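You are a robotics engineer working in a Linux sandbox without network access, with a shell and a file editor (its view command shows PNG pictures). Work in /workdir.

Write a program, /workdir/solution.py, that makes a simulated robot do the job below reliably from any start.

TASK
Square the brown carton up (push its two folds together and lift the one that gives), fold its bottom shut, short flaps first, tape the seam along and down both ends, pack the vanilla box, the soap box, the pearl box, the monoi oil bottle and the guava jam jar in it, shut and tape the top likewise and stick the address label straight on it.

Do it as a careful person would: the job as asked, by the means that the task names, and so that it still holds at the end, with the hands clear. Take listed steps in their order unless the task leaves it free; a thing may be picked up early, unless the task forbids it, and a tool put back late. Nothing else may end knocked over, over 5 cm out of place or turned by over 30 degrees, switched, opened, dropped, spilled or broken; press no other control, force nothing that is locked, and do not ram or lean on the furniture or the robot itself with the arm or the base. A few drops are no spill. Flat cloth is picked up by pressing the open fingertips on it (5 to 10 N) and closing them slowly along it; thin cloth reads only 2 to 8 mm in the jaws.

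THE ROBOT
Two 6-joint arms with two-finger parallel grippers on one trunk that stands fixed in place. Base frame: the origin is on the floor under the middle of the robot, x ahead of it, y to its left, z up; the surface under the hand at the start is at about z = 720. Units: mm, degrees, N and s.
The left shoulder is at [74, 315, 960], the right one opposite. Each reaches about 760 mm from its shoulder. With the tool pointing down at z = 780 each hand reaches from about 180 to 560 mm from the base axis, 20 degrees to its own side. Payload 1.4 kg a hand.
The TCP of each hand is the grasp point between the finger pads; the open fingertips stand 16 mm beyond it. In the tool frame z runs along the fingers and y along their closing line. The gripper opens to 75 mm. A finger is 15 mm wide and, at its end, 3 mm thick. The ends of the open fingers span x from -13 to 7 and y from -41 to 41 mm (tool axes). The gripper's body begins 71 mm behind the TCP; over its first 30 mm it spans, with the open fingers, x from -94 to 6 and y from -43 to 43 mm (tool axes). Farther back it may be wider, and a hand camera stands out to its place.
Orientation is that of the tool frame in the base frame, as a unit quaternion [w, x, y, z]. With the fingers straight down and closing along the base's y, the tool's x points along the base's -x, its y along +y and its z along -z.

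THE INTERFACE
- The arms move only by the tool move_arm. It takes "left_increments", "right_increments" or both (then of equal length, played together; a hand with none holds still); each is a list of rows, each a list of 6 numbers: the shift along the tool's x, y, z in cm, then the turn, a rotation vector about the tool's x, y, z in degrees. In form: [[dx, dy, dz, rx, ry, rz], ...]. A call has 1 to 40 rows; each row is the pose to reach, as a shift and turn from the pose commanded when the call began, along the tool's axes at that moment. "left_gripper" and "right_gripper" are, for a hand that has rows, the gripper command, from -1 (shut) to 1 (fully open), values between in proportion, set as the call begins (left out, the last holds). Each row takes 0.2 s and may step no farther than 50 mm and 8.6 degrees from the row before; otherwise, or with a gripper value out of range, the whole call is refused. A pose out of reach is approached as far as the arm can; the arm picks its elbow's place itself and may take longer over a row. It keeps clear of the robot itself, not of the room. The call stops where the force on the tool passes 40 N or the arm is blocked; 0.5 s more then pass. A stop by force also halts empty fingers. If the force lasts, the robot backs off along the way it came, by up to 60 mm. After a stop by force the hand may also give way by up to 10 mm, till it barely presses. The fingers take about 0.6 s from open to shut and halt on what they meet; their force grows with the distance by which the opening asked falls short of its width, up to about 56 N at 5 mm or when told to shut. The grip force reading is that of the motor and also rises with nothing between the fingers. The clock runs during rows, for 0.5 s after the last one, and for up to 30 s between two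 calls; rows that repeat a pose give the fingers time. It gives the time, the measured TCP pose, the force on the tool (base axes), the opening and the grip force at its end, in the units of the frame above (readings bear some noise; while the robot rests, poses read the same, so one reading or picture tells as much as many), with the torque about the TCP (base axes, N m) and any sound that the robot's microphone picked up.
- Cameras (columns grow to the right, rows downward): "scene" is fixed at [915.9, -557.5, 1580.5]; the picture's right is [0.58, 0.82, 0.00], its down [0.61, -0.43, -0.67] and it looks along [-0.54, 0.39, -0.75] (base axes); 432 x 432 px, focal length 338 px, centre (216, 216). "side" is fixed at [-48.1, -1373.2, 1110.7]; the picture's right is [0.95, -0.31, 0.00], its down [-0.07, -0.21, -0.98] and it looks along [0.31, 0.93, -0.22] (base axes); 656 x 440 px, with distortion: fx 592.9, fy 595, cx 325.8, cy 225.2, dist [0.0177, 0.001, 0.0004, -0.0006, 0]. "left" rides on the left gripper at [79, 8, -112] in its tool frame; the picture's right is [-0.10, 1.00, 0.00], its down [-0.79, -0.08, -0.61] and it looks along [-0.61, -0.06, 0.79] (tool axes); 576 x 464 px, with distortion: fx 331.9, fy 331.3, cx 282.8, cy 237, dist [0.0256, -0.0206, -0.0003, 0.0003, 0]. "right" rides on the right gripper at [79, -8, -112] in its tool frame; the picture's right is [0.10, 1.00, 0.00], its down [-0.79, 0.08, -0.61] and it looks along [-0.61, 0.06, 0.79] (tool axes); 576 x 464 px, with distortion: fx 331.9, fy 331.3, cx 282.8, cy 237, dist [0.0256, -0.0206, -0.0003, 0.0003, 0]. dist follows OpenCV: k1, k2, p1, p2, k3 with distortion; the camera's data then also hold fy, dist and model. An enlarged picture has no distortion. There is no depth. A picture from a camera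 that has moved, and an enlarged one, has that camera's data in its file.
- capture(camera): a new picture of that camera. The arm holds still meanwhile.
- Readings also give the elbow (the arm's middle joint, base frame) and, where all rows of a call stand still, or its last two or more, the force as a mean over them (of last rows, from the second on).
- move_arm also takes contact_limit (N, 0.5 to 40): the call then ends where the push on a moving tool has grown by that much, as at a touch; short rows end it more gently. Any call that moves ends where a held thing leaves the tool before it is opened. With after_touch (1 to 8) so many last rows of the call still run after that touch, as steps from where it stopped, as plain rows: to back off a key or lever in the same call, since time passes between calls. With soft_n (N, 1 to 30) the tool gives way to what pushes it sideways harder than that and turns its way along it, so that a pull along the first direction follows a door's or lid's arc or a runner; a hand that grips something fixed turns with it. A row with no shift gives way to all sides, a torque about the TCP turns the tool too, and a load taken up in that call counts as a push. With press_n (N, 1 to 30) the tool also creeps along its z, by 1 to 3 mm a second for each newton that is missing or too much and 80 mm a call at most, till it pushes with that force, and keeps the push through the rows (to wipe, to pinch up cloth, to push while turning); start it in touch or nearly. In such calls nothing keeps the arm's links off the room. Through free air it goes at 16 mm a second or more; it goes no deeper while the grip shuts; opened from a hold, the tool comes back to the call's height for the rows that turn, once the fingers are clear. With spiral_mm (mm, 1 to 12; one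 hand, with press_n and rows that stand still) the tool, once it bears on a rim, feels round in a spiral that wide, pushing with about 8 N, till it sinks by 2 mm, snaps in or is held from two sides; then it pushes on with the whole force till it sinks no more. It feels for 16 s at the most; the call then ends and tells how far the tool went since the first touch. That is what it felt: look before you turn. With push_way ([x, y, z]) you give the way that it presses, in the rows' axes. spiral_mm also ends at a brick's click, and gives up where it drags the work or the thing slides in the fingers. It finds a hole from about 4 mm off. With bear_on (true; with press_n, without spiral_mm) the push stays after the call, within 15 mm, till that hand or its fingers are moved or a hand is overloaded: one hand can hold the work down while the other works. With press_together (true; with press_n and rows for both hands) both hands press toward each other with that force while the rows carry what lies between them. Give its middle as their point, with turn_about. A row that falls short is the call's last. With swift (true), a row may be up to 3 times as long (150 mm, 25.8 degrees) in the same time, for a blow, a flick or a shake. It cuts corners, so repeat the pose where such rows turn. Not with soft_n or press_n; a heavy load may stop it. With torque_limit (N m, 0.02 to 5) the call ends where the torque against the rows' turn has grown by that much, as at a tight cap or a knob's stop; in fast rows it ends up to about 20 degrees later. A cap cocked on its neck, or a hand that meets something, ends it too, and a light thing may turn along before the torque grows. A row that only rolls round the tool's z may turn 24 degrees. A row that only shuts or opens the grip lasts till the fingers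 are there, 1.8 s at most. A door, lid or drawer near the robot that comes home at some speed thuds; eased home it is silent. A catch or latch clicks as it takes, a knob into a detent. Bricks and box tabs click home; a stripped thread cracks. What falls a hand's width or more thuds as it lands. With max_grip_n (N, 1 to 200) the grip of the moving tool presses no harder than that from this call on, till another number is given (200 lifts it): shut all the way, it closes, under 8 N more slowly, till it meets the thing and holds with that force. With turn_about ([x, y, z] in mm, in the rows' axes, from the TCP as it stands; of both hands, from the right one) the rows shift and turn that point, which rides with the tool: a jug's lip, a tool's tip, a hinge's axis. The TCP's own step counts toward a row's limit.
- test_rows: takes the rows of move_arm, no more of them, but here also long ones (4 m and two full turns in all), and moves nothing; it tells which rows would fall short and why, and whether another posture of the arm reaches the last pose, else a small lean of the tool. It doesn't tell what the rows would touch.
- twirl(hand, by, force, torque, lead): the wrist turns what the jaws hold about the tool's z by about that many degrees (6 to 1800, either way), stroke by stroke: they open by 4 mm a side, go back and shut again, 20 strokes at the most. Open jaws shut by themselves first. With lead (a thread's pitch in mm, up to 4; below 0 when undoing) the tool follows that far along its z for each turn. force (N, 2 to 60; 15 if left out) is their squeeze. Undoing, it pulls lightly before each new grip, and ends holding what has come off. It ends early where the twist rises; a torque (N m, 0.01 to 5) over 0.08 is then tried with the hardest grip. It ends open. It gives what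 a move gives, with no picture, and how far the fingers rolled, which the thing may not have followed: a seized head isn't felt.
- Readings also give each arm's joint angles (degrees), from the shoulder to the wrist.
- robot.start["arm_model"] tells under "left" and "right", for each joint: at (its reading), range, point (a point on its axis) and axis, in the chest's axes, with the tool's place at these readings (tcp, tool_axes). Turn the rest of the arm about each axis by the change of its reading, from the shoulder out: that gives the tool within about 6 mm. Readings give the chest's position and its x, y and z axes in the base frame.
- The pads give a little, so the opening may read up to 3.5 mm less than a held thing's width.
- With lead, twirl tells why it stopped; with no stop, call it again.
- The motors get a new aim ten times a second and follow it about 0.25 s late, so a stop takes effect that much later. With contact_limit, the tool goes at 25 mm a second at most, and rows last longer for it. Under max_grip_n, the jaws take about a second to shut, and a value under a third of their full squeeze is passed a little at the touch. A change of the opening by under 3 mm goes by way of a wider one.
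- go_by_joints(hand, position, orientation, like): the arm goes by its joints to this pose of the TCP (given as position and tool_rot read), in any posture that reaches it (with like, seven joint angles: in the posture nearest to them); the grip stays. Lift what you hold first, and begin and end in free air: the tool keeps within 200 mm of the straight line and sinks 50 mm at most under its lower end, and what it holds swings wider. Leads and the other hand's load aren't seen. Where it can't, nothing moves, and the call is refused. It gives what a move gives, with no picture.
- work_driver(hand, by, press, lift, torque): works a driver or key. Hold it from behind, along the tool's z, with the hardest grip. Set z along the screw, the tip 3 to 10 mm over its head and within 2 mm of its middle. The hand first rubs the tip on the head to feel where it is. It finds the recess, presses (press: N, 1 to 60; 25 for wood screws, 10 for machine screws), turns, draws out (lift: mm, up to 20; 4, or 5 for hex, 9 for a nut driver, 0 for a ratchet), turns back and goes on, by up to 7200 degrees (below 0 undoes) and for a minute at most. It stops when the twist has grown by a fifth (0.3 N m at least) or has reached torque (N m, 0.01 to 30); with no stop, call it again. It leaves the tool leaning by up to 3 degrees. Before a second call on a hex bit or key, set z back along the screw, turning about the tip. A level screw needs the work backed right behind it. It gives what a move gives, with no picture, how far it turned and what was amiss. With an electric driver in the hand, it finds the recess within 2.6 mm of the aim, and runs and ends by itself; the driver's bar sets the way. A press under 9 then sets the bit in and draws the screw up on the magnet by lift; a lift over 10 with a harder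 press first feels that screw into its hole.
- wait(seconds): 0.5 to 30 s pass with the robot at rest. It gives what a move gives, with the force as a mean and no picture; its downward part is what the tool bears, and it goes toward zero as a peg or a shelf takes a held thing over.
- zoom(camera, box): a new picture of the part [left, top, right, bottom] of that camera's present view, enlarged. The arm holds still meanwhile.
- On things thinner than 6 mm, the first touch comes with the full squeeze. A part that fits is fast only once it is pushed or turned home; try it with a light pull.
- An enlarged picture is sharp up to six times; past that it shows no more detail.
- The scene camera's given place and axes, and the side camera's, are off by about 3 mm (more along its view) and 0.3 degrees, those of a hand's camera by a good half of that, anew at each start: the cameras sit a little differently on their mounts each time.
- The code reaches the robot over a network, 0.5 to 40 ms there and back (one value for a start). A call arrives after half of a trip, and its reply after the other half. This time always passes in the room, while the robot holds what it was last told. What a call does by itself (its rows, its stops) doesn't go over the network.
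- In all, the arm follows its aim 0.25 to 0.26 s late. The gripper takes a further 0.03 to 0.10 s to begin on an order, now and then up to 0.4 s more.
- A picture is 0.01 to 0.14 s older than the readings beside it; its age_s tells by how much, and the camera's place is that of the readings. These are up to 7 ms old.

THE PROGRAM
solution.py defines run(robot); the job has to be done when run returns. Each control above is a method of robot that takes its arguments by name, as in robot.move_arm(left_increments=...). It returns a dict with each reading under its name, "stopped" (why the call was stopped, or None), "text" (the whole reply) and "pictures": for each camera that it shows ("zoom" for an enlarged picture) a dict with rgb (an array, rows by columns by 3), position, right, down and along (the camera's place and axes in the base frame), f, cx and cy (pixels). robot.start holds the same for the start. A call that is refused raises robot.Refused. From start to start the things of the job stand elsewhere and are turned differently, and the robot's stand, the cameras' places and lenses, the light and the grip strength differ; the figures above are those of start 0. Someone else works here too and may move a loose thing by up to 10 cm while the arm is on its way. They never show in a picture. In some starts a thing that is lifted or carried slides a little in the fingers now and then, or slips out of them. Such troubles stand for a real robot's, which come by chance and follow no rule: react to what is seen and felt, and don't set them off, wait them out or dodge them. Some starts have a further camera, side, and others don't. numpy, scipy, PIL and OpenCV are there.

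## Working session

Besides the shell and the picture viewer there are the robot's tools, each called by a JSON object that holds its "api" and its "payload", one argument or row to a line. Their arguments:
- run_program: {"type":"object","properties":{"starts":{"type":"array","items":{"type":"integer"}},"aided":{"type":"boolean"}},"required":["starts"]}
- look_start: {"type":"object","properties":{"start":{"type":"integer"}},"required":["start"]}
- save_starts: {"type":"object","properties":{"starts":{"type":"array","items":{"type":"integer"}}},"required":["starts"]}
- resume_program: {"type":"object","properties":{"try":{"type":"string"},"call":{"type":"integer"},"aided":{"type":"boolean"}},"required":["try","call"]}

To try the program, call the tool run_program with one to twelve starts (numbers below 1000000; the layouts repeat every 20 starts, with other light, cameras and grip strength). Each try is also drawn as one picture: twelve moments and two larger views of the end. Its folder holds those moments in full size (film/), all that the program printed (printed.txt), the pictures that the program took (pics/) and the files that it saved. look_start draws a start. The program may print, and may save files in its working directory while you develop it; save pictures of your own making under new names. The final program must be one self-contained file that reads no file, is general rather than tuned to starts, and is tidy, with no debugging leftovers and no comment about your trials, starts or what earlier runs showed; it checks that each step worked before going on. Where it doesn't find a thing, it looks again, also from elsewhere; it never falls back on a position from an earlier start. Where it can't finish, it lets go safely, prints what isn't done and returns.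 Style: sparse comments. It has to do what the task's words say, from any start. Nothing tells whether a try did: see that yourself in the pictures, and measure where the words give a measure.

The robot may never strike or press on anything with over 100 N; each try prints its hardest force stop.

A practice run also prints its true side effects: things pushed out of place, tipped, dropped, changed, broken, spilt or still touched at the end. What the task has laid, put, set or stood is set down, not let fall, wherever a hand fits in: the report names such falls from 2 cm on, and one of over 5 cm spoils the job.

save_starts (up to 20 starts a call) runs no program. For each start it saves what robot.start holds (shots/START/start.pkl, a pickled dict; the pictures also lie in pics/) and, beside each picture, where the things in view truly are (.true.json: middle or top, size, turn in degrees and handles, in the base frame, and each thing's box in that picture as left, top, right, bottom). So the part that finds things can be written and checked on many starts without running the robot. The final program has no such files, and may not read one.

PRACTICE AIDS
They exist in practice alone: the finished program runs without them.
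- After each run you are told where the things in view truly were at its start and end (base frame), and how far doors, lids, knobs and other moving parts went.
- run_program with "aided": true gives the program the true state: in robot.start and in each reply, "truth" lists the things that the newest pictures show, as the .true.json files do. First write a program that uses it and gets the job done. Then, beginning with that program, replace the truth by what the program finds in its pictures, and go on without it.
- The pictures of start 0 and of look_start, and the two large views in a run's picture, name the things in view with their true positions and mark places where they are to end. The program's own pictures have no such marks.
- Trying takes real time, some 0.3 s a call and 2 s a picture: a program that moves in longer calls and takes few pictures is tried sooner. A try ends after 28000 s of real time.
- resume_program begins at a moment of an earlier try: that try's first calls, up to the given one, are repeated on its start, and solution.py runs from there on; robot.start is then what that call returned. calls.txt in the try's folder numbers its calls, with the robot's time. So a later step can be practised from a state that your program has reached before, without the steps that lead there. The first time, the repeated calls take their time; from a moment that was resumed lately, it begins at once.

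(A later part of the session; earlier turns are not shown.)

```bash
cd /workdir && cat src/see.py src/carton.py
```

```text
# Seeing

def band(x, low, high, soft):
    return np.clip(np.minimum(x - low, high - x) / soft + 0.5, 0, 1)


COLOURS = {  # hue, saturation, value
    "table": ((95, 195), (0.11, 0.7), (0.1, 0.85)),
    "card": ((19, 49), (0.25, 0.8), (0.1, 0.93)),
    "tape": ((12, 36), (0.58, 2), (0.15, 2)),
    "blue": ((203, 238), (0.42, 2), (0.16, 2)),
    "pink": ((290, 372), (0.1, 0.65), (0.3, 2)),
    "yellow": ((38, 68), (0.35, 2), (0.3, 2)),
    "gold": ((26, 66), (0.3, 2), (0.15, 2)),
    "warm": ((340, 430), (0.4, 2), (0.08, 2)),
    "red": ((345, 378), (0.55, 2), (0.14, 2)),
    "white": ((-99, 999), (-1, 0.24), (0.6, 2)),
    "dark": ((-99, 999), (-1, 2), (-1, 0.2)),
}


class View:
    """A picture without distortion, with its camera's place and a mask of what the robot hides."""

    def __init__(self, picture, name):
        self.name = name
        self.rgb = np.ascontiguousarray(picture["rgb"][..., :3])
        self.f = vec(picture["f"], picture.get("fy", picture["f"]))
        self.c = vec(picture["cx"], picture["cy"]) - 0.5
        if picture.get("dist") is not None:
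            K = np.array([[self.f[0], 0, self.c[0]], [0, self.f[1], self.c[1]], [0, 0, 1]])
            self.rgb = cv2.undistort(self.rgb, K, np.array(picture["dist"], float))
        self.p = np.array(picture["position"], float)
        self.R = Rotation.from_matrix(np.column_stack([picture[k] for k in ("right", "down", "along")])).as_matrix()
        self.size = vec(*self.rgb.shape[1::-1])
        self.clear = np.zeros(self.rgb.shape[:2], np.uint8)
        self.clear[4:-4, 4:-4] = 1
        self.maps = {}

    def project(self, points, pose=None):
        p, R = pose or (self.p, self.R)
        d = (points - p) @ R
        return d[..., :2] / np.maximum(d[..., 2:], 1) * self.f + self.c

    def ray(self, uv):
        return unit(np.concatenate([(uv - self.c) / self.f, np.ones_like(uv[..., :1])], -1) @ self.R.T)

    def on_level(self, uv, z):
        ray = self.ray(np.asarray(uv, float))
        return self.p + ray * (z - self.p[2]) / np.minimum(ray[..., 2:], -0.02)

    def scale(self, point):
        """Pixels to the millimetre."""
        return self.f[0] / max((point - self.p) @ self.R[:, 2], 1)

    def outline(self, points):
        return cv2.convexHull(np.int32(np.clip(self.project(points), -3000, 3000)))

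    def hide(self, points, rim=0):
        if ((points - self.p) @ self.R[:, 2]).max() > 5:
            cv2.fillConvexPoly(self.clear, self.outline(points), 0)
            if rim:
                cv2.polylines(self.clear, [self.outline(points)], True, 0, 2 * rim)

    def hide_balls(self, balls):
        depth = (balls[:, :3] - self.p) @ self.R[:, 2]
        for uv, r, d in zip(self.project(balls[:, :3]), balls[:, 3] + 9, depth):
            if d > r and abs(uv).max() < 3000:
                cv2.circle(self.clear, (int(uv[0]), int(uv[1])), int(1.1 * self.f[0] * r / d), 0, -1)

    def colour(self, name):
        return colour(cv2.GaussianBlur(self.rgb, (0, 0), 0.8), name)

    def soft(self, name, blur):
        """A blurred map of a colour, and beside it the mask."""
        if (name, blur) not in self.maps:
            self.maps[name, blur] = np.dstack([cv2.GaussianBlur(self.colour(name), (0, 0), blur), np.float32(self.clear)])
        return self.maps[name, blur]

    def at(self, image, points):
        uv = np.rint(self.project(points)).astype(int)
        return image[np.clip(uv[..., 1], 0, len(image) - 1), np.clip(uv[..., 0], 0, image.shape[1] - 1)]


def colour(rgb, name):
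    if name == "other":
        return 1 - colour(rgb, "table")
    h, s, v = np.moveaxis(cv2.cvtColor(np.float32(rgb) / 255, cv2.COLOR_RGB2HSV), -1, 0)
    hue, saturation, value = COLOURS[name]
    h = np.where(h + 360 < hue[1] + 10, h + 360, h) if 360 < hue[1] < 500 else h
    return band(h, *hue, 8) * band(s, *saturation, 0.08) * band(v, *value, 0.06)


def climb(score, centre, span, step, rounds=4):
    """The best place on a grid, then on finer grids about it. score takes rows of parameters."""
    centre, step = np.array(centre, float), np.array(step, float)
    counts = np.ceil(np.divide(span, step))
    for _ in range(rounds):
        grid = centre + np.array(list(itertools.product(*(np.arange(-n, n + 1) for n in counts)))) * step
        values = np.concatenate([score(grid[k:k + 2000]) for k in range(0, len(grid), 2000)])
        centre = grid[values > values.max() - 0.002].mean(0) if counts.max() <= 2 else grid[values.argmax()]
        counts, step = np.minimum(counts, 2), step / 2
    return centre, values.max()


def stood(points, places):
    """Points of a thing, for rows of x, y and turn."""
    return np.einsum("nij,mj->nmi", rz(places[:, 2]), points) + (places * [1, 1, 0])[:, None]


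def cast(blocks, origin, rays):
    """Distance along each ray to the first block, and the normal there."""
    centre, R, half = (np.array(part) for part in zip(*blocks))
    o = np.einsum("bi,bij->bj", origin - centre, R)
    d = np.einsum("ni,bij->nbj", rays, R) + 1e-9
    near, far = (-np.sign(d) * half - o) / d, (np.sign(d) * half - o) / d
    t = np.where((near.max(-1) < far.min(-1)) & (near.max(-1) > 0), near.max(-1), 1e5)
    rows, first = np.arange(len(rays)), t.argmin(1)
    face = near[rows, first].argmax(-1)
    return t[rows, first], R[first, :, face] * -np.sign(d[rows, first, face])[:, None]


class Edges:
    """Points on the edges of some blocks that a view shows, and where the picture has them."""

    def __init__(self, view, blocks, only=None, spacing=11):
        self.view = view
        index, local, along, outward = [], [], [], []
        for n, (centre, R, half) in enumerate(blocks):
            eye = (view.p - centre) @ R
            for k, si, sj in itertools.product(range(3), (-1, 1), (-1, 1)) if only is None or n in only else ():
                i, j = (k + 1) % 3, (k + 2) % 3
                if half[k] > 10 and (si * eye[i] > half[i]) != (sj * eye[j] > half[j]):
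                    points = np.zeros((int(2 * half[k] / spacing), 3))
                    points[:, i], points[:, j], points[:, k] = si * half[i], sj * half[j], np.linspace(6 - half[k], half[k] - 6, len(points))
                    local.append(points)
                    index += [n] * len(points)
                    along += [R[:, k]] * len(points)
                    outward += [si * R[:, i] + sj * R[:, j]] * len(points)
        self.index, self.local, along = np.array(index), np.vstack(local), np.array(along)
        points = self.points(blocks)
        distance = np.linalg.norm(points - view.p, axis=1)
        out = unit(np.cross(along, points - view.p))
        out *= np.sign((out * outward).sum(1))[:, None]
        rays = [unit(points + k * out - view.p) for k in (-5, 0.4, 5)]
        (t0, n0), (t1, _), (t2, n2) = (cast(blocks, view.p, r) for r in rays)
        outer = (t2 > 1e4) & (t1 > 1e4)
        crease = (t0 < 1e4) & (t2 < 1e4) & (((n0 * n2).sum(1) < 0.8) | (abs(((rays[2] * t2[:, None] - rays[0] * t0[:, None]) * n0).sum(1)) > 7))
        uv = view.project(points)
        tangent = view.project(points + along) - uv
        normal = unit(np.column_stack([-tangent[:, 1], tangent[:, 0]]))
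        normal *= np.sign(((view.project(points + out) - uv) * normal).sum(1))[:, None]
        keep = (t1 > distance - 4) & (outer | crease) & (view.at(view.clear, points) > 0) & ((points - view.p) @ view.R[:, 2] > 40)
        self.index, self.local, self.uv, self.normal, self.outer = (a[keep] for a in (self.index, self.local, uv, normal, outer))
        self.step = np.linalg.norm(tangent[keep], axis=1)

    def points(self, blocks):
        centre, R = stack([block[:2] for block in blocks])
        return centre[self.index] + np.einsum("nij,nj->ni", R[self.index], self.local)

    def match(self, reach):
        """Looks along each normal for the step from cardboard to something else, or between two faces."""
        self.weight = self.found = self.offset = np.zeros(len(self.uv))
        if not len(self.uv):
            return self
        s = np.arange(-int(reach) - 5, int(reach) + 6, dtype=float)
        line = self.uv[:, None] + s[:, None] * self.normal[:, None]
        beside = (self.normal[:, ::-1] * [1, -1] * self.step[:, None])[:, None]
        rgb = np.mean([cv2.remap(self.view.rgb, np.float32(line + k * beside), None, cv2.INTER_LINEAR) for k in (-4, -2, 0, 2, 4)], 0)
        clear = cv2.remap(self.view.clear, np.float32(line), None, cv2.INTER_NEAREST)
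        slope = np.linalg.norm(gaussian_filter1d(rgb, 0.9, axis=1, order=1), axis=2)[:, 4:-4]
        contrast = slope / (gaussian_filter1d(rgb.max(2), 2, axis=1)[:, 4:-4] + 25)
        card = colour(rgb, "card")
        inside, outside = (card[:, :-8] + card[:, 2:-6]) / 2, (card[:, 8:] + card[:, 6:-2]) / 2
        kind = np.where(self.outer[:, None], inside * (1 - 0.85 * outside), 0.5 * np.maximum(inside, outside) * (reach < 8))
        peak = (slope >= np.roll(slope, 1, 1)) & (slope > np.roll(slope, -1, 1))
        strength = (contrast ** 2 / (contrast ** 2 + 0.04 ** 2) * kind * peak * clear[:, :-8] * clear[:, 8:])[:, 1:-1]
        rows, k = np.arange(len(strength)), (strength * np.exp(-(s[5:-5] / reach) ** 2)).argmax(1)
        a, b, c = (slope[rows, k + i] for i in range(3))
        self.offset = s[k + 5] + np.clip(0.5 * (a - c) / (a - 2 * b + c - 1e-9), -0.5, 0.5)
        self.weight = strength[rows, k]
        self.found = (self.uv * self.normal).sum(1) + self.offset
        return self

    def miss(self, blocks, pose=None):
        return (self.view.project(self.points(blocks), pose) * self.normal).sum(1) - self.found

    def hits(self, within):
        return (self.weight > 0.15) & (abs(self.offset) < within)


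def solve(miss, weight, x, origin, spread, soft, rounds=3):
    """Robust least squares with a prior; gives the parameters and their information matrix."""
    x = np.array(x, float)
    for _ in range(rounds):
        r = miss(x)
        J = np.column_stack([(miss(x + 0.02 * e) - r) / 0.02 for e in np.eye(len(x))])
        w = weight / (soft ** 2 + r ** 2)
        H = J.T @ (w[:, None] * J)
        x -= np.linalg.solve(H + np.diag(spread ** -2.0), J.T @ (w * r) + (x - origin) / spread ** 2)
    return x, H


def nudged(pose, by):
    return pose[0] + by[:3], from_rotvec(by[3:]) @ pose[1]


def difference(a, b):
    return np.r_[a[0] - b[0], rotvec(a[1] @ b[1].T)]


# The carton

LENGTH, WIDTH, HEIGHT, FLAP, CARD = 240.0, 170.0, 111.0, 85.5, 3.5
HALF_A, HALF_B, LID = 121.7, 87.0, 57.5
LYING = np.array([[0, 0, 1], [1, 0, 0], [0, 1, 0]], float)


class Carton:
    """Its place (x, y, turn), the way it stands, the angle of its walls and those of its flaps.

    Lying, the place is that of the wall on the table. Standing, the turn is that of the seam. The walls are
    numbered right, far, left, near; flaps[0] are at the upper (or far) end, flaps[1] at the other.
    """

    def __init__(self, place, stance="lying", walls=2.0):
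        self.place, self.stance, self.walls = np.array(place, float), stance, walls
        self.flaps = np.zeros((2, 4))

    @property
    def yaw(self):
        return self.place[2]

    @property
    def centre(self):
        return vec(*self.place[:2], TABLE + {"lying": WIDTH / 2 + CARD, "legs": HEIGHT / 2 + FLAP, "upright": LID}[self.stance])

    def at(self, a=0.0, b=0.0, c=0.0):
        return self.centre + rz(self.yaw) @ vec(a, b, c)

    def floor(self, a, b, height):
        return self.at(a, b, TABLE + height - self.centre[2])

    def top(self, a, b, height):
        return self.at(a, b, LID + height)

    def outward(self, k):
        return rz(self.yaw + 90 * (k - 1)) @ X

    def on_flap(self, k, angle, reach, along=0.0):
        """A point in an upper flap folded by this angle, so far from its crease, and its outer normal."""
        out, t = self.outward(k), np.radians(angle)
        half, high = (HALF_A, HEIGHT / 2 - CARD) if k % 2 else (HALF_B, HEIGHT / 2)
        point = self.centre + half * out + high * Z + reach * (np.cos(t) * Z - np.sin(t) * out) + along * np.cross(Z, out)
        return point, np.cos(t) * out + np.sin(t) * Z

    def facing(self, yaw):
        """The same standing carton, with its seam reckoned the way nearer to yaw."""
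        half_turns = round((yaw - self.yaw) / 180)
        return self.moved(self.place + 180 * half_turns * Z, flaps=np.roll(self.flaps, 2 * half_turns, 1))

    def moved(self, place=None, **changes):
        twin = Carton(self.place if place is None else place, self.stance, self.walls)
        twin.flaps = self.flaps.copy()
        twin.__dict__.update(changes)
        return twin

    def blocks(self):
        """The four walls, then the flaps of each end."""
        slant = rz(180 - self.walls) @ X * WIDTH
        ring = vec(-LENGTH / 2, -WIDTH / 2, 0) + np.array([0 * X, LENGTH * X, LENGTH * X + slant, slant])
        walls, flaps = [], ([], [])
        for k in range(4):
            edge = ring[(k + 1) % 4] - ring[k]
            R = rz(heading(edge))
            middle, half, high = ring[k] + edge / 2 - R[:, 1] * CARD / 2, np.linalg.norm(edge) / 2, HEIGHT / 2 - CARD * (k % 2)
            walls.append((middle, R, vec(half, CARD / 2, high)))
            for end, up in enumerate((1, -1)):
                Rf = R @ rx(-up * self.flaps[end, k])
                flaps[end].append((middle + up * (high * Z + Rf[:, 2] * FLAP / 2), Rf, vec(half - CARD, CARD / 2, FLAP / 2)))
        R = rz(self.yaw) @ (LYING if self.stance == "lying" else np.eye(3))
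        return [(self.centre + R @ c, R @ Rb, half) for c, Rb, half in walls + flaps[0] + flaps[1]]

    def bulk(self, body=False):
        """One block round all of it, or round all but its upper flaps."""
        blocks = self.blocks()
        points = np.vstack([corners(block) for block in (blocks[:4] + blocks[8:] if body else blocks)]) @ rz(self.yaw)
        return rz(self.yaw) @ (points.min(0) + points.max(0)) / 2, rz(self.yaw), np.ptp(points, axis=0) / 2


def rough_carton(views, carton, span):
    """The place at which the carton's panels best cover what has its colour, and its outline lies on the rim of that."""
    home = carton.moved((0, 0, 0))
    grid = np.array(list(itertools.product((-1, -0.35, 0.35, 1), (0,), (-1, 1))))
    points = np.vstack([c + (grid * (half - 5)) @ R.T for c, R, half in home.blocks()])
    hull = corners(home.bulk(carton.stance != "lying"))
    maps = [cv2.GaussianBlur((1.4 * v.colour("card") - 0.4 - 0.6 * v.colour("table")) * v.clear, (0, 0), 1.5) for v in views]
    reach = max(2, round(9 * views[0].scale(carton.centre)))

    def score(places):
        moved = stood(points, places)
        away = ((places - carton.place) / np.multiply(span, 2)) ** 2
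        rim = contrast(views[0], "card", stood(hull, places), reach)[0]
        return np.mean([v.at(m, moved).mean(1) for v, m in zip(views, maps)], 0) + 1.5 * rim - 0.1 * away.sum(1)

    return carton.moved(climb(score, carton.place, span, (12, 12, 6), 3)[0])


def support(views, carton, only=None, within=3.0):
    """How many edge points of these panels the pictures bear out, less those that they don't."""
    blocks, total = carton.blocks(), 0
    for view in views:
        pixels = np.clip(within * view.scale(carton.centre), 1.5, 7)
        edges = Edges(view, blocks, only, 16).match(pixels + 0.9)
        total += ((edges.weight * np.exp(-(edges.offset / pixels) ** 2) - np.where(edges.outer, 0.4, 0.15)) * np.where(edges.outer, 1, 1.6)).sum()
    return total


def scan_angles(views, carton):
    """Tries all angles of the walls of a lying carton, or of each upper flap of a standing one."""
    if carton.stance == "lying":
        return max((carton.moved(walls=angle) for angle in np.arange(2.0, 120, 4)), key=lambda c: support(views, c, within=6))
    for k in (0, 2, 1, 3):
        tries = [carton.moved() for _ in range(22 + 5 * (k % 2))]
        for n, twin in enumerate(tries):
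            twin.flaps[0, k] = 5 * n - 15
        carton = max([carton] + tries, key=lambda c: support(views, c, range(4, 8), 5) + (c is carton))
    return carton


def fit_carton(views, carton, loose, reaches=(16, 9, 5, 3)):
    """Fits its place and its angles to the edges; loose is how far the walls, the upper and the lower flaps may be off.

    Also gives the share of its outline that was found, and how uncertain its place is.
    """
    x = origin = np.r_[carton.place, carton.walls, carton.flaps[0], np.full(4, 90 * (carton.stance == "upright"))]
    spread = np.r_[20, 20, 8, loose[0], np.repeat(loose[1:], 4)]
    only = range(8) if carton.stance == "upright" else None

    def shape(x):
        return carton.moved(x[:3], walls=x[3], flaps=x[4:].reshape(2, 4))

    for reach in reaches:
        blocks = shape(x).blocks()
        edges = [Edges(v, blocks, only).match(max(2.5, reach * v.scale(carton.centre))) for v in views]
        unit_mm = [1 / max(v.scale(carton.centre), 0.6) for v in views]

        def miss(x):
            blocks = shape(x).blocks()
            return np.concatenate([e.miss(blocks) * mm for e, mm in zip(edges, unit_mm)])

        x, H = solve(miss, np.concatenate([e.weight for e in edges]), x, origin, spread, max(reach / 3, 1.2), 2)
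    blocks = shape(x).blocks()
    edges = [Edges(v, blocks, only).match(5) for v in views]
    hits = np.concatenate([e.hits(max(2, 3.5 * e.view.scale(carton.centre)))[e.outer] for e in edges])
    doubt = np.sqrt(np.diag(np.linalg.inv(H + np.diag(spread ** -2.0)))[:3]) * [1, 1, 2]
    return shape(x), hits.sum() / max(len(hits), 1), doubt.max()
```

```bash
cd /workdir && cat src/eyes.py src/things.py src/work.py
```

```text
# Cameras and calibration

HAND_SHAPES = (np.array([(7, 0, 16), (-13, 0, 16), (7, 3, 16), (-13, 3, 16), (7, 10, -20), (7, 0, -62), (7, 28, -62), (-60, 0, -35),
                         (-60, 14, -35), (-100, 0, -55), (-100, 28, -62)], float), corners((vec(-44, 0, -80), np.eye(3), vec(54, 46, 20))))
CAL_SPREAD = vec(0.5, 0.5, 0.5, 2.2, 0.9, 1.4, 12, 12, 12, 0.5, 0.7, 1.7, 1.7, 1.7, 0.2, 0.2, 0.2)


def camera_pose(side, q, lag, mount, cal):
    p, R = true_pose(side, q, lag, cal)
    return p + R @ (mount[0] + cal[11:14]), R @ from_rotvec(cal[14:]) @ mount[1]


class Looker(Mover):
    def __init__(self, robot):
        super().__init__(robot)
        self.scene = View(robot.start["pictures"]["scene"], "scene")
        self.scene_error = np.zeros(6)
        self.mount = {}
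        for side in SIGN:
            view, (p, R) = View(robot.start["pictures"][side], side), pose_of(robot.start, side)
            self.mount[side] = R.T @ (view.p - p), R.T @ view.R

    def masked(self, view):
        for side, arm in self.arm.items():
            if side == view.name:
                p, R = arm.pose
                for shape in (HAND_SHAPES[0] + arm.width / 2 * Y, (HAND_SHAPES[0] + arm.width / 2 * Y) * [1, -1, 1], HAND_SHAPES[1]):
                    view.hide(p + shape @ R.T, 9)
                view.hide_balls(placed(arm.held, p, R))
            else:
                view.hide_balls(arm.balls())
        return view

    def zoom(self, point, radius):
        """An enlarged picture of the scene camera, about that point."""
        whole = self.scene
        half = np.clip(radius * whole.scale(point), whole.size[1] / 12, whole.size[1] / 2) * whole.size / whole.size[1]
        middle = np.clip(whole.project(point), half, whole.size - half)
        box = [int(round(v)) for v in (*(middle - half), *(middle + half))]
        view = View(self.robot.zoom(camera="scene", box=box)["pictures"]["zoom"], "scene")
        view.p, view.R = nudged((view.p, view.R), self.scene_error)
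        return self.masked(view)

    def shoot(self, side):
        arm = self.arm[side]
        view = View(self.robot.capture(camera=side)["pictures"][side], side)
        view.state = arm.q, arm.lag, self.mount[side]
        view.p, view.R = camera_pose(side, *view.state, arm.cal)
        return self.masked(view)

    def facing(self, side, point, R, distance):
        """The pose with these axes from which the hand's camera has the point just above the fingers."""
        offset, axes = self.mount[side]
        return point - R @ (offset + distance * unit(axes @ vec(0, -0.3, 1))), R

    def lookout(self, side, point, distance, turn=0, pitch=5):
        way = heading(point - base(side)) + turn

        def pose(extra, lean, far):
            return self.facing(side, point, down(way + extra, pitch + lean), distance + far)

        def score(*option):
            return self.room({side: [pose(*option)]}, 75, (), True)

        return pose(*self.choose(score, (0, -20, 20, -40, 40, -65, 65), (0, -12, 12, 25, -25), (0, -40, 50, 100, 160), enough=45,
                                 cost=lambda extra, lean, far: 0.1 * abs(extra) + 0.2 * abs(lean) + 0.05 * abs(far))[0])

    def look(self, side, point, distance=300, turn=0, pitch=5):
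        self.arrive({side: self.lookout(side, point, distance, turn, pitch)}, 75)
        return self.shoot(side)


def locate_camera(view, carton):
    """Puts the camera where the carton's edges say; gives the information on its pose, or None."""
    blocks, pose, x = carton.blocks(), (view.p, view.R), np.zeros(6)
    hand = view.name in SIGN
    for reach in (60, 40, 24, 14, 8, 4, 3, 3) if hand else (12, 6, 4, 3, 3):
        edges = Edges(view, blocks, spacing=8).match(reach)
        if len(edges.uv) < 40:
            return None
        x, H = solve(lambda x: edges.miss(blocks, nudged(pose, x)), edges.weight, x, np.zeros(6),
                     vec(9, 9, 9, 3, 3, 3) / (1 if hand else 3), max(reach / 3, 1.0))
        view.p, view.R = nudged(pose, x)
    return H if edges.hits(1.5)[edges.outer].mean() > 0.5 else None


def calibrate(sightings, carton):
    """Fits both arms, the scene camera and the carton's place to where each picture of it was truly taken from."""
    noise = np.diag(vec(0.9, 0.9, 0.9, 0.17, 0.17, 0.17) ** 2)
    whiten = [np.linalg.cholesky(np.linalg.inv(np.linalg.inv(H + 1e-6 * np.eye(6)) + noise * (view.name in SIGN))).T
              for view, _, H in sightings]
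    spread = np.r_[CAL_SPREAD, CAL_SPREAD, 3.5, 3.5, 3.5, 0.3, 0.3, 0.3, 30, 30, 5]
    rest = {side: joints(side, vec(350, 270 * s, 800), down())[0] for side, s in SIGN.items()}

    def miss(x):
        cal, turn, out = {"left": x[:17], "right": x[17:34]}, rz(x[42]), []
        for (view, given, _), W in zip(sightings, whiten):
            model = camera_pose(view.name, *view.state, cal[view.name]) if view.name in SIGN else nudged(given, x[34:40])
            seen = carton.centre + vec(*x[40:42], 0) + turn @ (view.p - carton.centre), turn @ view.R
            out.append(W @ difference(model, seen))
        return np.concatenate(out + [(true_pose(side, q, 0, cal[side])[0] - forward(side, q)[0]) / 2 for side, q in rest.items()])

    x = np.zeros(43)
    for soft in (30, 8, 3):
        x, _ = solve(miss, np.full(len(miss(x)), soft ** 2), x, np.zeros(43), spread, soft, 2)
    return {"left": x[:17], "right": x[17:34]}, x[34:40], carton.moved(carton.place + x[40:])


# The loose things

def slab(size, centre):
    return corners((vec(*centre), np.eye(3), vec(*size) / 2))


def drum(radius, low, high, x=0.0, y=0.0):
    ring = rz(np.arange(0, 360, 22.5)) @ X * radius * 1.012 + vec(x, y, 0)
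    return np.vstack([ring + z * Z for z in {low, high}])


class Kind:
    """What a thing looks like, as convex parts of one colour each, and the blocks that it fills; z = 0 is its foot."""

    def __init__(self, parts, solids, period, weight=0.8, middle=(0, 0, 20)):
        self.parts, self.solids, self.period, self.weight, self.middle = parts, solids, period, weight, vec(*middle)
        self.size = vec(*solids[0][0])
        self.filling = np.vstack([block_balls(block, 24) for block in self.blocks(0 * X, 0)])

    def blocks(self, place, level=TABLE):
        return [(vec(*place[:2], level) + rz(place[2]) @ centre, rz(place[2]), vec(*size) / 2) for size, centre in self.solids]

    def balls(self, hold):
        return placed(self.filling, *hold)


def standing(place, level=TABLE):
    return vec(*place[:2], level), rz(place[2])


def packet(shade, size):
    solid = size, (0, 0, size[2] / 2)
    return Kind([(shade, slab((*size[:2], 0), (0, 0, size[2]))), ("other", slab(*solid))], [solid], 90 if size[0] == size[1] else 180)


HANDLE = (133, 22, 32), (-86.5, -17, 29)
KINDS = {
    "vanilla box": packet("white", (130, 36, 26)),
    "soap box": packet("pink", (72, 46, 28)),
    "pearl box": packet("dark", (52, 52, 35)),
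    "monoi oil bottle": Kind([("yellow", drum(13.5, 61, 78)), ("yellow", drum(13.5, 78, 78)), ("other", np.vstack([drum(18, 3, 48), drum(13.5, 78, 78)]))],
                             [((36, 36, 78), (0, 0, 39))], 0),
    "guava jam jar": Kind([("gold", drum(19, 48, 66)), ("warm", np.vstack([drum(23, 4, 38), drum(19, 66, 66)])), ("red", drum(23, 4, 40))],
                          [((46, 46, 66), (0, 0, 33))], 0),
    "label": Kind([("white", slab((98, 76, 0), (-8, 0, 75))), ("blue", slab((16, 76, 0), (49, 0, 75)))],
                  [((140, 116, 74), (26, 0, 37)), ((114, 76, 2), (0, 0, 75))], 360),
    "tape gun": Kind([("blue", drum(37, 53, 53, 37.5, 8.5)), ("blue", slab(*HANDLE)), ("tape", drum(54, 5, 53, 37.5, 8.5))],
                     [HANDLE, ((86, 86, 58), (37.5, 8.5, 29)), ((70, 60, 54), (120, -33, 27))], 360, 4.2, (20, 0, 29)),
}
GOODS = list(KINDS)[:5]
COMPASS = (rz(np.arange(7, 360, 15)) @ X)[:, :2]


def contrast(view, shade, points, reach):
    """How well the outline of a convex part has its colour within and not without: the sum and what of it is seen."""
    uv = view.project(points)
    ring = np.take_along_axis(uv, (uv @ COMPASS.T).argmax(1)[..., None], 1)
    edge = np.roll(ring, -1, 1) - ring
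    length = np.linalg.norm(edge, axis=2)
    out = unit(edge[..., ::-1] * [1, -1])[:, :, None] * reach
    line = ring[:, :, None] + edge[:, :, None] * np.linspace(0.1, 0.9, 5)[:, None]
    image = view.soft(shade, 0.5 * reach)
    inner, outer = (cv2.remap(image, np.float32(line + k * out).reshape(len(uv), -1, 2), None, cv2.INTER_LINEAR) for k in (-1, 1))
    seen = inner[..., 1] * outer[..., 1] * np.repeat(length / (5 * length.sum(1, keepdims=True) + 1e-9), 5, 1)
    return ((inner[..., 0] - outer[..., 0]) * seen).sum(1), seen.sum(1)


def likeness(views, parts, stand, reach):
    """For each trial pose, how well all parts show in all views; stand puts a part's points there."""
    total, seen = 0, 0.5
    for shade, points in parts:
        points = stand(points)
        for view in views:
            scale = view.scale(points.reshape(-1, 3).mean(0))
            value, share = contrast(view, shade, points, np.clip(round(2 * reach * scale) / 2, 1.5, 14))
            total, seen = total + value, seen + share
    return total / np.maximum(seen, 0.8 * len(parts))


def find(views, name, around, span, level=TABLE):
    """The best place (x, y, turn) for a thing within span of around, and how well it fits there."""
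    kind = KINDS[name]
    around, span = vec(*around), np.minimum(span, (1e3, 1e3, kind.period / 2))
    shade, points = kind.parts[0]
    middle = points[points[:, 2] > points[:, 2].max() - 1].mean(0) + level * Z
    probes = middle + 0.6 * (points[points[:, 2] > points[:, 2].max() - 1] + level * Z - middle)
    steps = [np.arange(-np.floor(s / d), np.floor(s / d) + 1) * d for s, d in zip(span, (7, 7, 8 if kind.size[0] > 60 else 15))]
    grid = around + np.stack(np.meshgrid(*steps), -1).reshape(-1, 3)
    spots = stood(probes[::max(len(probes) // 4, 1)], grid)
    filled = np.max([v.at(v.soft(shade, 2).prod(-1), spots).mean(1) for v in views], 0)
    grid = grid[np.argsort(-filled)[:min((filled > 0.3).sum(), 4000)]]
    views = [v for v in views if len(grid) and v.at(v.clear, stood(middle[None], grid)).any()]
    if not views:
        return around, 0.0

    def score(reach):
        return lambda places: likeness(views, kind.parts, lambda points: stood(points + level * Z, places), reach)

    place = grid[score(5)(grid).argmax()]
    turn = 3 * (kind.period > 0)
    place = climb(score(3), place, (4, 4, 2 * turn), (2, 2, 3), 1)[0]
    place = climb(score(1.5), place, (2, 2, turn), (1, 1, 1.5), 3)[0]
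    return place, score(2.5)(place[None])[0]


def find_held(views, kind, pose, hold):
    """How a thing lies between the fingers, in which it may have slid and swung, and how well that fits."""
    def holds(rows):
        return ry(rows[:, 2]) @ hold[0] + rows[:, :1] * X + rows[:, 1:2] * Z, ry(rows[:, 2]) @ hold[1]

    def score(reach):
        def value(rows):
            p, R = holds(rows)
            p, R = pose[0] + p @ pose[1].T, pose[1] @ R
            return likeness(views, kind.parts, lambda points: np.einsum("nij,mj->nmi", R, points) + p[:, None], reach) - ((rows / (90, 90, 70)) ** 2).sum(1)
        return value

    row = climb(score(4), (0, 0, 0), (16, 16, 12), (4, 4, 2), 1)[0]
    row, quality = climb(score(2), row, (4, 4, 2), (2, 2, 1), 3)
    return tuple(part[0] for part in holds(row[None])), quality


def table_edge(view):
    """The x of the table's near edge."""
    line = np.arange(-450, 450, 12.0)[:, None] * Y + TABLE * Z
    table = view.colour("table")

    def score(places):
        within, without = (stood(line + k * X, places) for k in (6, -6))
        return ((view.at(table, within) - view.at(table, without)) * view.at(view.clear, without)).mean(1)

    return climb(score, (290, 0, 0), (190, 0, 0), (4, 1, 1), 2)[0][0]


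def poster_foot(views, guess):
    """The place of the line on which the poster stands."""
    line = np.arange(-150, 151, 10.0)[:, None] * Y + TABLE * Z
    whites = [v.colour("white") * v.clear for v in views]
    greens = [v.colour("table") * v.clear for v in views]

    def score(places):
        sheet, before = stood(line + vec(3, 0, 6), places), stood(line - 7 * X, places)
        return sum((v.at(white, sheet) * v.at(green, before)).mean(1) for v, white, green in zip(views, whites, greens))

    place, value = climb(score, guess, (70, 0, 14), (5, 1, 2), 2)
    return place if value > 0.4 else guess - 25 * X


def poster_blocks(foot):
    """The leaning poster, and the shelf and what else stands behind it."""
    R, p = rz(foot[2]) @ ry(24), vec(*foot[:2], TABLE)
    return [(p + R @ vec(40, 0, 170), R, vec(40, 255, 170)), (p + vec(330, 0, 300), np.eye(3), vec(180, 900, 300))]


# Keeping track of the carton and the things

FOUND = 0.33
STATIONS = ((340, 0, 0), (330, -55, 28), (330, 45, 20), (430, -25, -10), (300, 40, -10), (380, -30, 38), (260, -80, 10))
SKIN = np.array(list(itertools.product(np.linspace(-1, 1, 9), (0,), np.linspace(-1, 1, 4))))


def offset(a, b, period=360):
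    """How far two places are apart, a degree counting as 2 mm."""
    return max(np.linalg.norm((a - b)[:2]), 2 * abs(wrap(a[2] - b[2], period)) if period else 0)


def hover(pose):
    """A pose above a grasp from which the hand's camera sees the thing."""
    return shifted(backed(pose, 55), 50 * Z)


class Bench(Looker):
    def __init__(self, robot):
        super().__init__(robot)
        self.carton = self.edge = self.gun_rest = None
        self.places, self.gun_fell = {}, False

    def note_carton(self, carton):
        self.carton = carton
        self.blocks["carton"] = [carton.bulk()]

    def note(self, name, place):
        self.places[name] = place
        self.blocks[name] = KINDS[name].blocks(place)

    def free(self, carton):
        """How far the carton is from the other things and, with a little overhang, from the table's edge."""
        points = np.vstack([centre + (SKIN * half) @ R.T for centre, R, half in carton.blocks()])
        foot = points[points[:, 2] < TABLE + 12, 0].min() - self.edge
        return min(self.distance(np.column_stack([points, np.full(len(points), 3)]), ("carton",)), foot + 40)

    def match_carton(self, views, guesses, loose):
        """The carton in these views, or None; the first guess is the likeliest."""
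        def fit(start, *reaches):
            return fit_carton(views, start, (0.2, 0.2, 0.2) if start.walls < 5 else loose, reaches)

        def best():
            return max(fits, key=lambda found: support(views, found[0]))

        fits = [fit(guesses[0], 16, 9, 5, 3)]
        if fits[0][1] < 0.75:
            fits += [fit(rough_carton(views, guess, (130, 130, 36)), 12, 7, 5, 3) for guess in guesses]
        if best()[0].walls > 5 and (max(loose) > 10 or (best()[1] < 0.75 and max(loose) > 1)):
            fits.append(fit(scan_angles(views, best()[0]), 7, 5, 3))
        carton, share, doubt = best()
        return carton if share > (0.6 if offset(carton.place, guesses[0].place) < 12 else 0.72) and doubt < 1.5 else None

    def see_carton(self, *hands, loose=(1.5, 6, 4), stay=False, others=()):
        """Finds the carton anew, if need be from elsewhere; tells how far it was from where it was thought to be."""
        guess = self.carton
        middle = guess.bulk()[0]
        views = [self.zoom(middle, 290)] + [self.shoot(side) for side in hands]
        carton, went = self.match_carton(views, [guess, *others], loose), 0
        for turn in () if stay else (0, 35, -35):
            if carton is None:
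                views = [self.look(side, middle, 430, turn, 10) for side in SIGN]
                self.home()
                carton, went = self.match_carton([self.zoom(middle, 350)] + views, [guess, *others], loose), 100
        if carton is None:
            if stay:
                return np.inf
            raise Trouble("the carton is not to be found")
        self.note_carton(carton)
        return max(offset(carton.place, guess.place), went)

    def approach(self, plan, width=0, **options):
        """Takes the hands to the poses that the plan gives first, till the carton is still where the plan had it."""
        for _ in range(4):
            goals, choice = plan()
            self.arrive(goals, width)
            if self.see_carton(*goals, **options) < 18:
                return choice
        raise Trouble("the carton does not stay in its place")

    def search(self, side, names, around, span, views):
        """Notes where these things are, and looks from elsewhere for those that the views don't show."""
        stations = [(dx, turn) for turn in (0, 40, -40) for dx in (-0.45, 0.45)]
        names = list(names)
        while True:
            for name in list(names):
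                place, quality = find(views, name, around, (*span, 180))
                twins = [n for n in self.places if n != name and n in self.blocks and offset(self.places[n], place, 0) < 28]
                if quality > FOUND and not twins:
                    self.note(name, place)
                    names.remove(name)
            if not names:
                return
            if not stations:
                raise Trouble("not to be found: " + ", ".join(names))
            dx, turn = stations.pop(0)
            views = views[-1:] + [self.look(side, vec(around[0] + dx * span[0], around[1], TABLE + 30), 380, turn, 0)]

    def see_thing(self, side, name):
        """Looks for a thing from where the hand is, then from elsewhere; True if it was about where it was thought to be."""
        guess, period, aim, view = self.places[name], KINDS[name].period, self.arm[side].aim, self.shoot(side)
        place, quality = find([view], name, guess, (21, 21, 16))
        if quality < FOUND + 0.1:
            self.search(side, [name], guess, (150, 150), [view, self.zoom(vec(*guess[:2], TABLE + 30), 220)])
            place = self.places[name]
        self.note(name, vec(*place[:2], guess[2] + (period and wrap(place[2] - guess[2], period))))
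        return offset(place, guess, period) < 30 and apart(aim, self.arm[side].aim)[0] < 1

    def pick(self, side, name, grasp, opening, width, force):
        """Tries to take hold of a thing, by the grasp for its place, and to lift it a little."""
        arm, kind = self.arm[side], KINDS[name]
        self.arrive({side: hover(grasp(self.places[name]))}, opening)
        if not self.see_thing(side, name):
            return False
        place = self.places[name]
        pose = grasp(place)
        self.go(side, [shifted(backed(pose, 15), 35 * Z), shifted(pose, 25 * Z)], speed=100)
        self.settle(side)
        self.go(side, pose, speed=50)
        self.settle(side)
        arm.hold = relative(arm.pose, standing(place + wrap(heading(arm.pose[1][:, 1]) - place[2], 90) * Z))
        if abs(self.grip(side, 0, force) - width + 1.5) > 5:
            self.grip(side, opening)
            self.go(side, [shifted(pose, 45 * Z), hover(pose)])
            return False
        arm.load, arm.held = (kind.weight * Z, arm.hold[0] + arm.hold[1] @ kind.middle), kind.balls(arm.hold)
        del self.blocks[name]
        self.shoot(side)
        self.go(side, shifted(pose, 40 * Z), speed=60)
        self.go(side, shifted(pose, 100 * Z), speed=100)
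        self.shoot(side)
        return True

    def find_dropped(self, side, name):
        arm = self.arm[side]
        p, R = arm.pose
        under = (p + R @ arm.hold[0]) * [1, 1, 0]
        self.relax(side)
        self.let_go(side, 60)
        self.go(side, shifted(arm.aim, 50 * Z))
        self.blocks[name] = [(under + TABLE * Z, np.eye(3), vec(1, 1, 0) * KINDS[name].size[0] / 2 + 70 * Z)]
        views = [self.look(side, under + (TABLE + 30) * Z, 380), self.zoom(under + (TABLE + 30) * Z, 260)]
        self.search(side, [name], under, (170, 170), views)

    def let_go(self, side, opening):
        self.grip(side, opening)
        self.arm[side].load, self.arm[side].held = None, NOTHING

    def lower(self, side, pose, opening):
        """Sets down what the hand holds, from just above this pose, and lets go."""
        self.settle(side)
        self.arm[side].load = None
        self.go(side, shifted(pose, -1.5 * Z), speed=35, hold=1)
        self.let_go(side, opening)

    def put(self, side, name, place, opening):
        pose = carrying(self.arm[side].hold, *standing(place))
        self.arrive({side: shifted(pose, 100 * Z)})
        self.go(side, shifted(pose, 20 * Z), speed=100)
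        self.lower(side, pose, opening)
        self.note(name, place)
        self.go(side, [shifted(pose, 45 * Z), hover(pose)], speed=100)

    def calibrate_arms(self):
        """Looks at the flat carton from several sides with each hand, which shows how far the readings are off."""
        for _ in range(3):
            middle = self.carton.floor(0, -85, 10)
            self.scene_error = np.zeros(6)
            views = [self.zoom(middle, 290)]
            for side, s in SIGN.items():
                views += [self.look(side, middle + 70 * s * Y * (turn < 0), far, s * turn, pitch) for far, turn, pitch in STATIONS]
                self.home(side)
            moved = self.see_carton()
            sightings = [(view, (view.p, view.R), locate_camera(view, self.carton)) for view in views]
            sightings = [sighting for sighting in sightings if sighting[2] is not None]
            if moved < 18 and all(sum(view.name == side for view, _, _ in sightings) >= 4 for side in SIGN):
                cal, self.scene_error, carton = calibrate(sightings, self.carton)
                self.note_carton(carton)
                for side, arm in self.arm.items():
                    q = arm.motor(*arm.aim)
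                    arm.cal = cal[side]
                    arm.aim = true_pose(side, q, 0, arm.cal)
                return [view for view, _, _ in sightings]
        raise Trouble("the hands' cameras do not show the carton clearly")

    def survey(self):
        self.blocks["unknown"] = [(vec(500, 0, TABLE + 40), np.eye(3), vec(400, 700, 42))]
        self.home()
        whole = self.zoom(vec(450, 0, TABLE), 3000)
        self.edge = table_edge(whole)
        self.note_carton(rough_carton([whole], Carton((self.edge + 170, 70, 0)), (110, 220, 36)))
        foot = vec(self.edge + 390, self.carton.floor(0, -60, 0)[1], 0)
        self.blocks["poster"] = poster_blocks(foot - 25 * X)
        self.see_carton()
        self.blocks["poster"] = poster_blocks(poster_foot(self.calibrate_arms(), foot))
        for side, names, across in (("left", ["label", "guava jam jar", "monoi oil bottle", "soap box", "pearl box"], 370),
                                    ("right", ["tape gun", "vanilla box"], -400)):
            around = vec(self.edge + 210, foot[1] + across, 0)
            views = [self.look(side, around + vec(dx, 0, TABLE + 30), 400, 0, -5) for dx in (-100, 70)]
            self.home(side)
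            self.search(side, names, around, (220, 260), [self.zoom(around + (TABLE + 30) * Z, 300)] + views)
        del self.blocks["unknown"]
        self.gun_rest = self.places["tape gun"]
```

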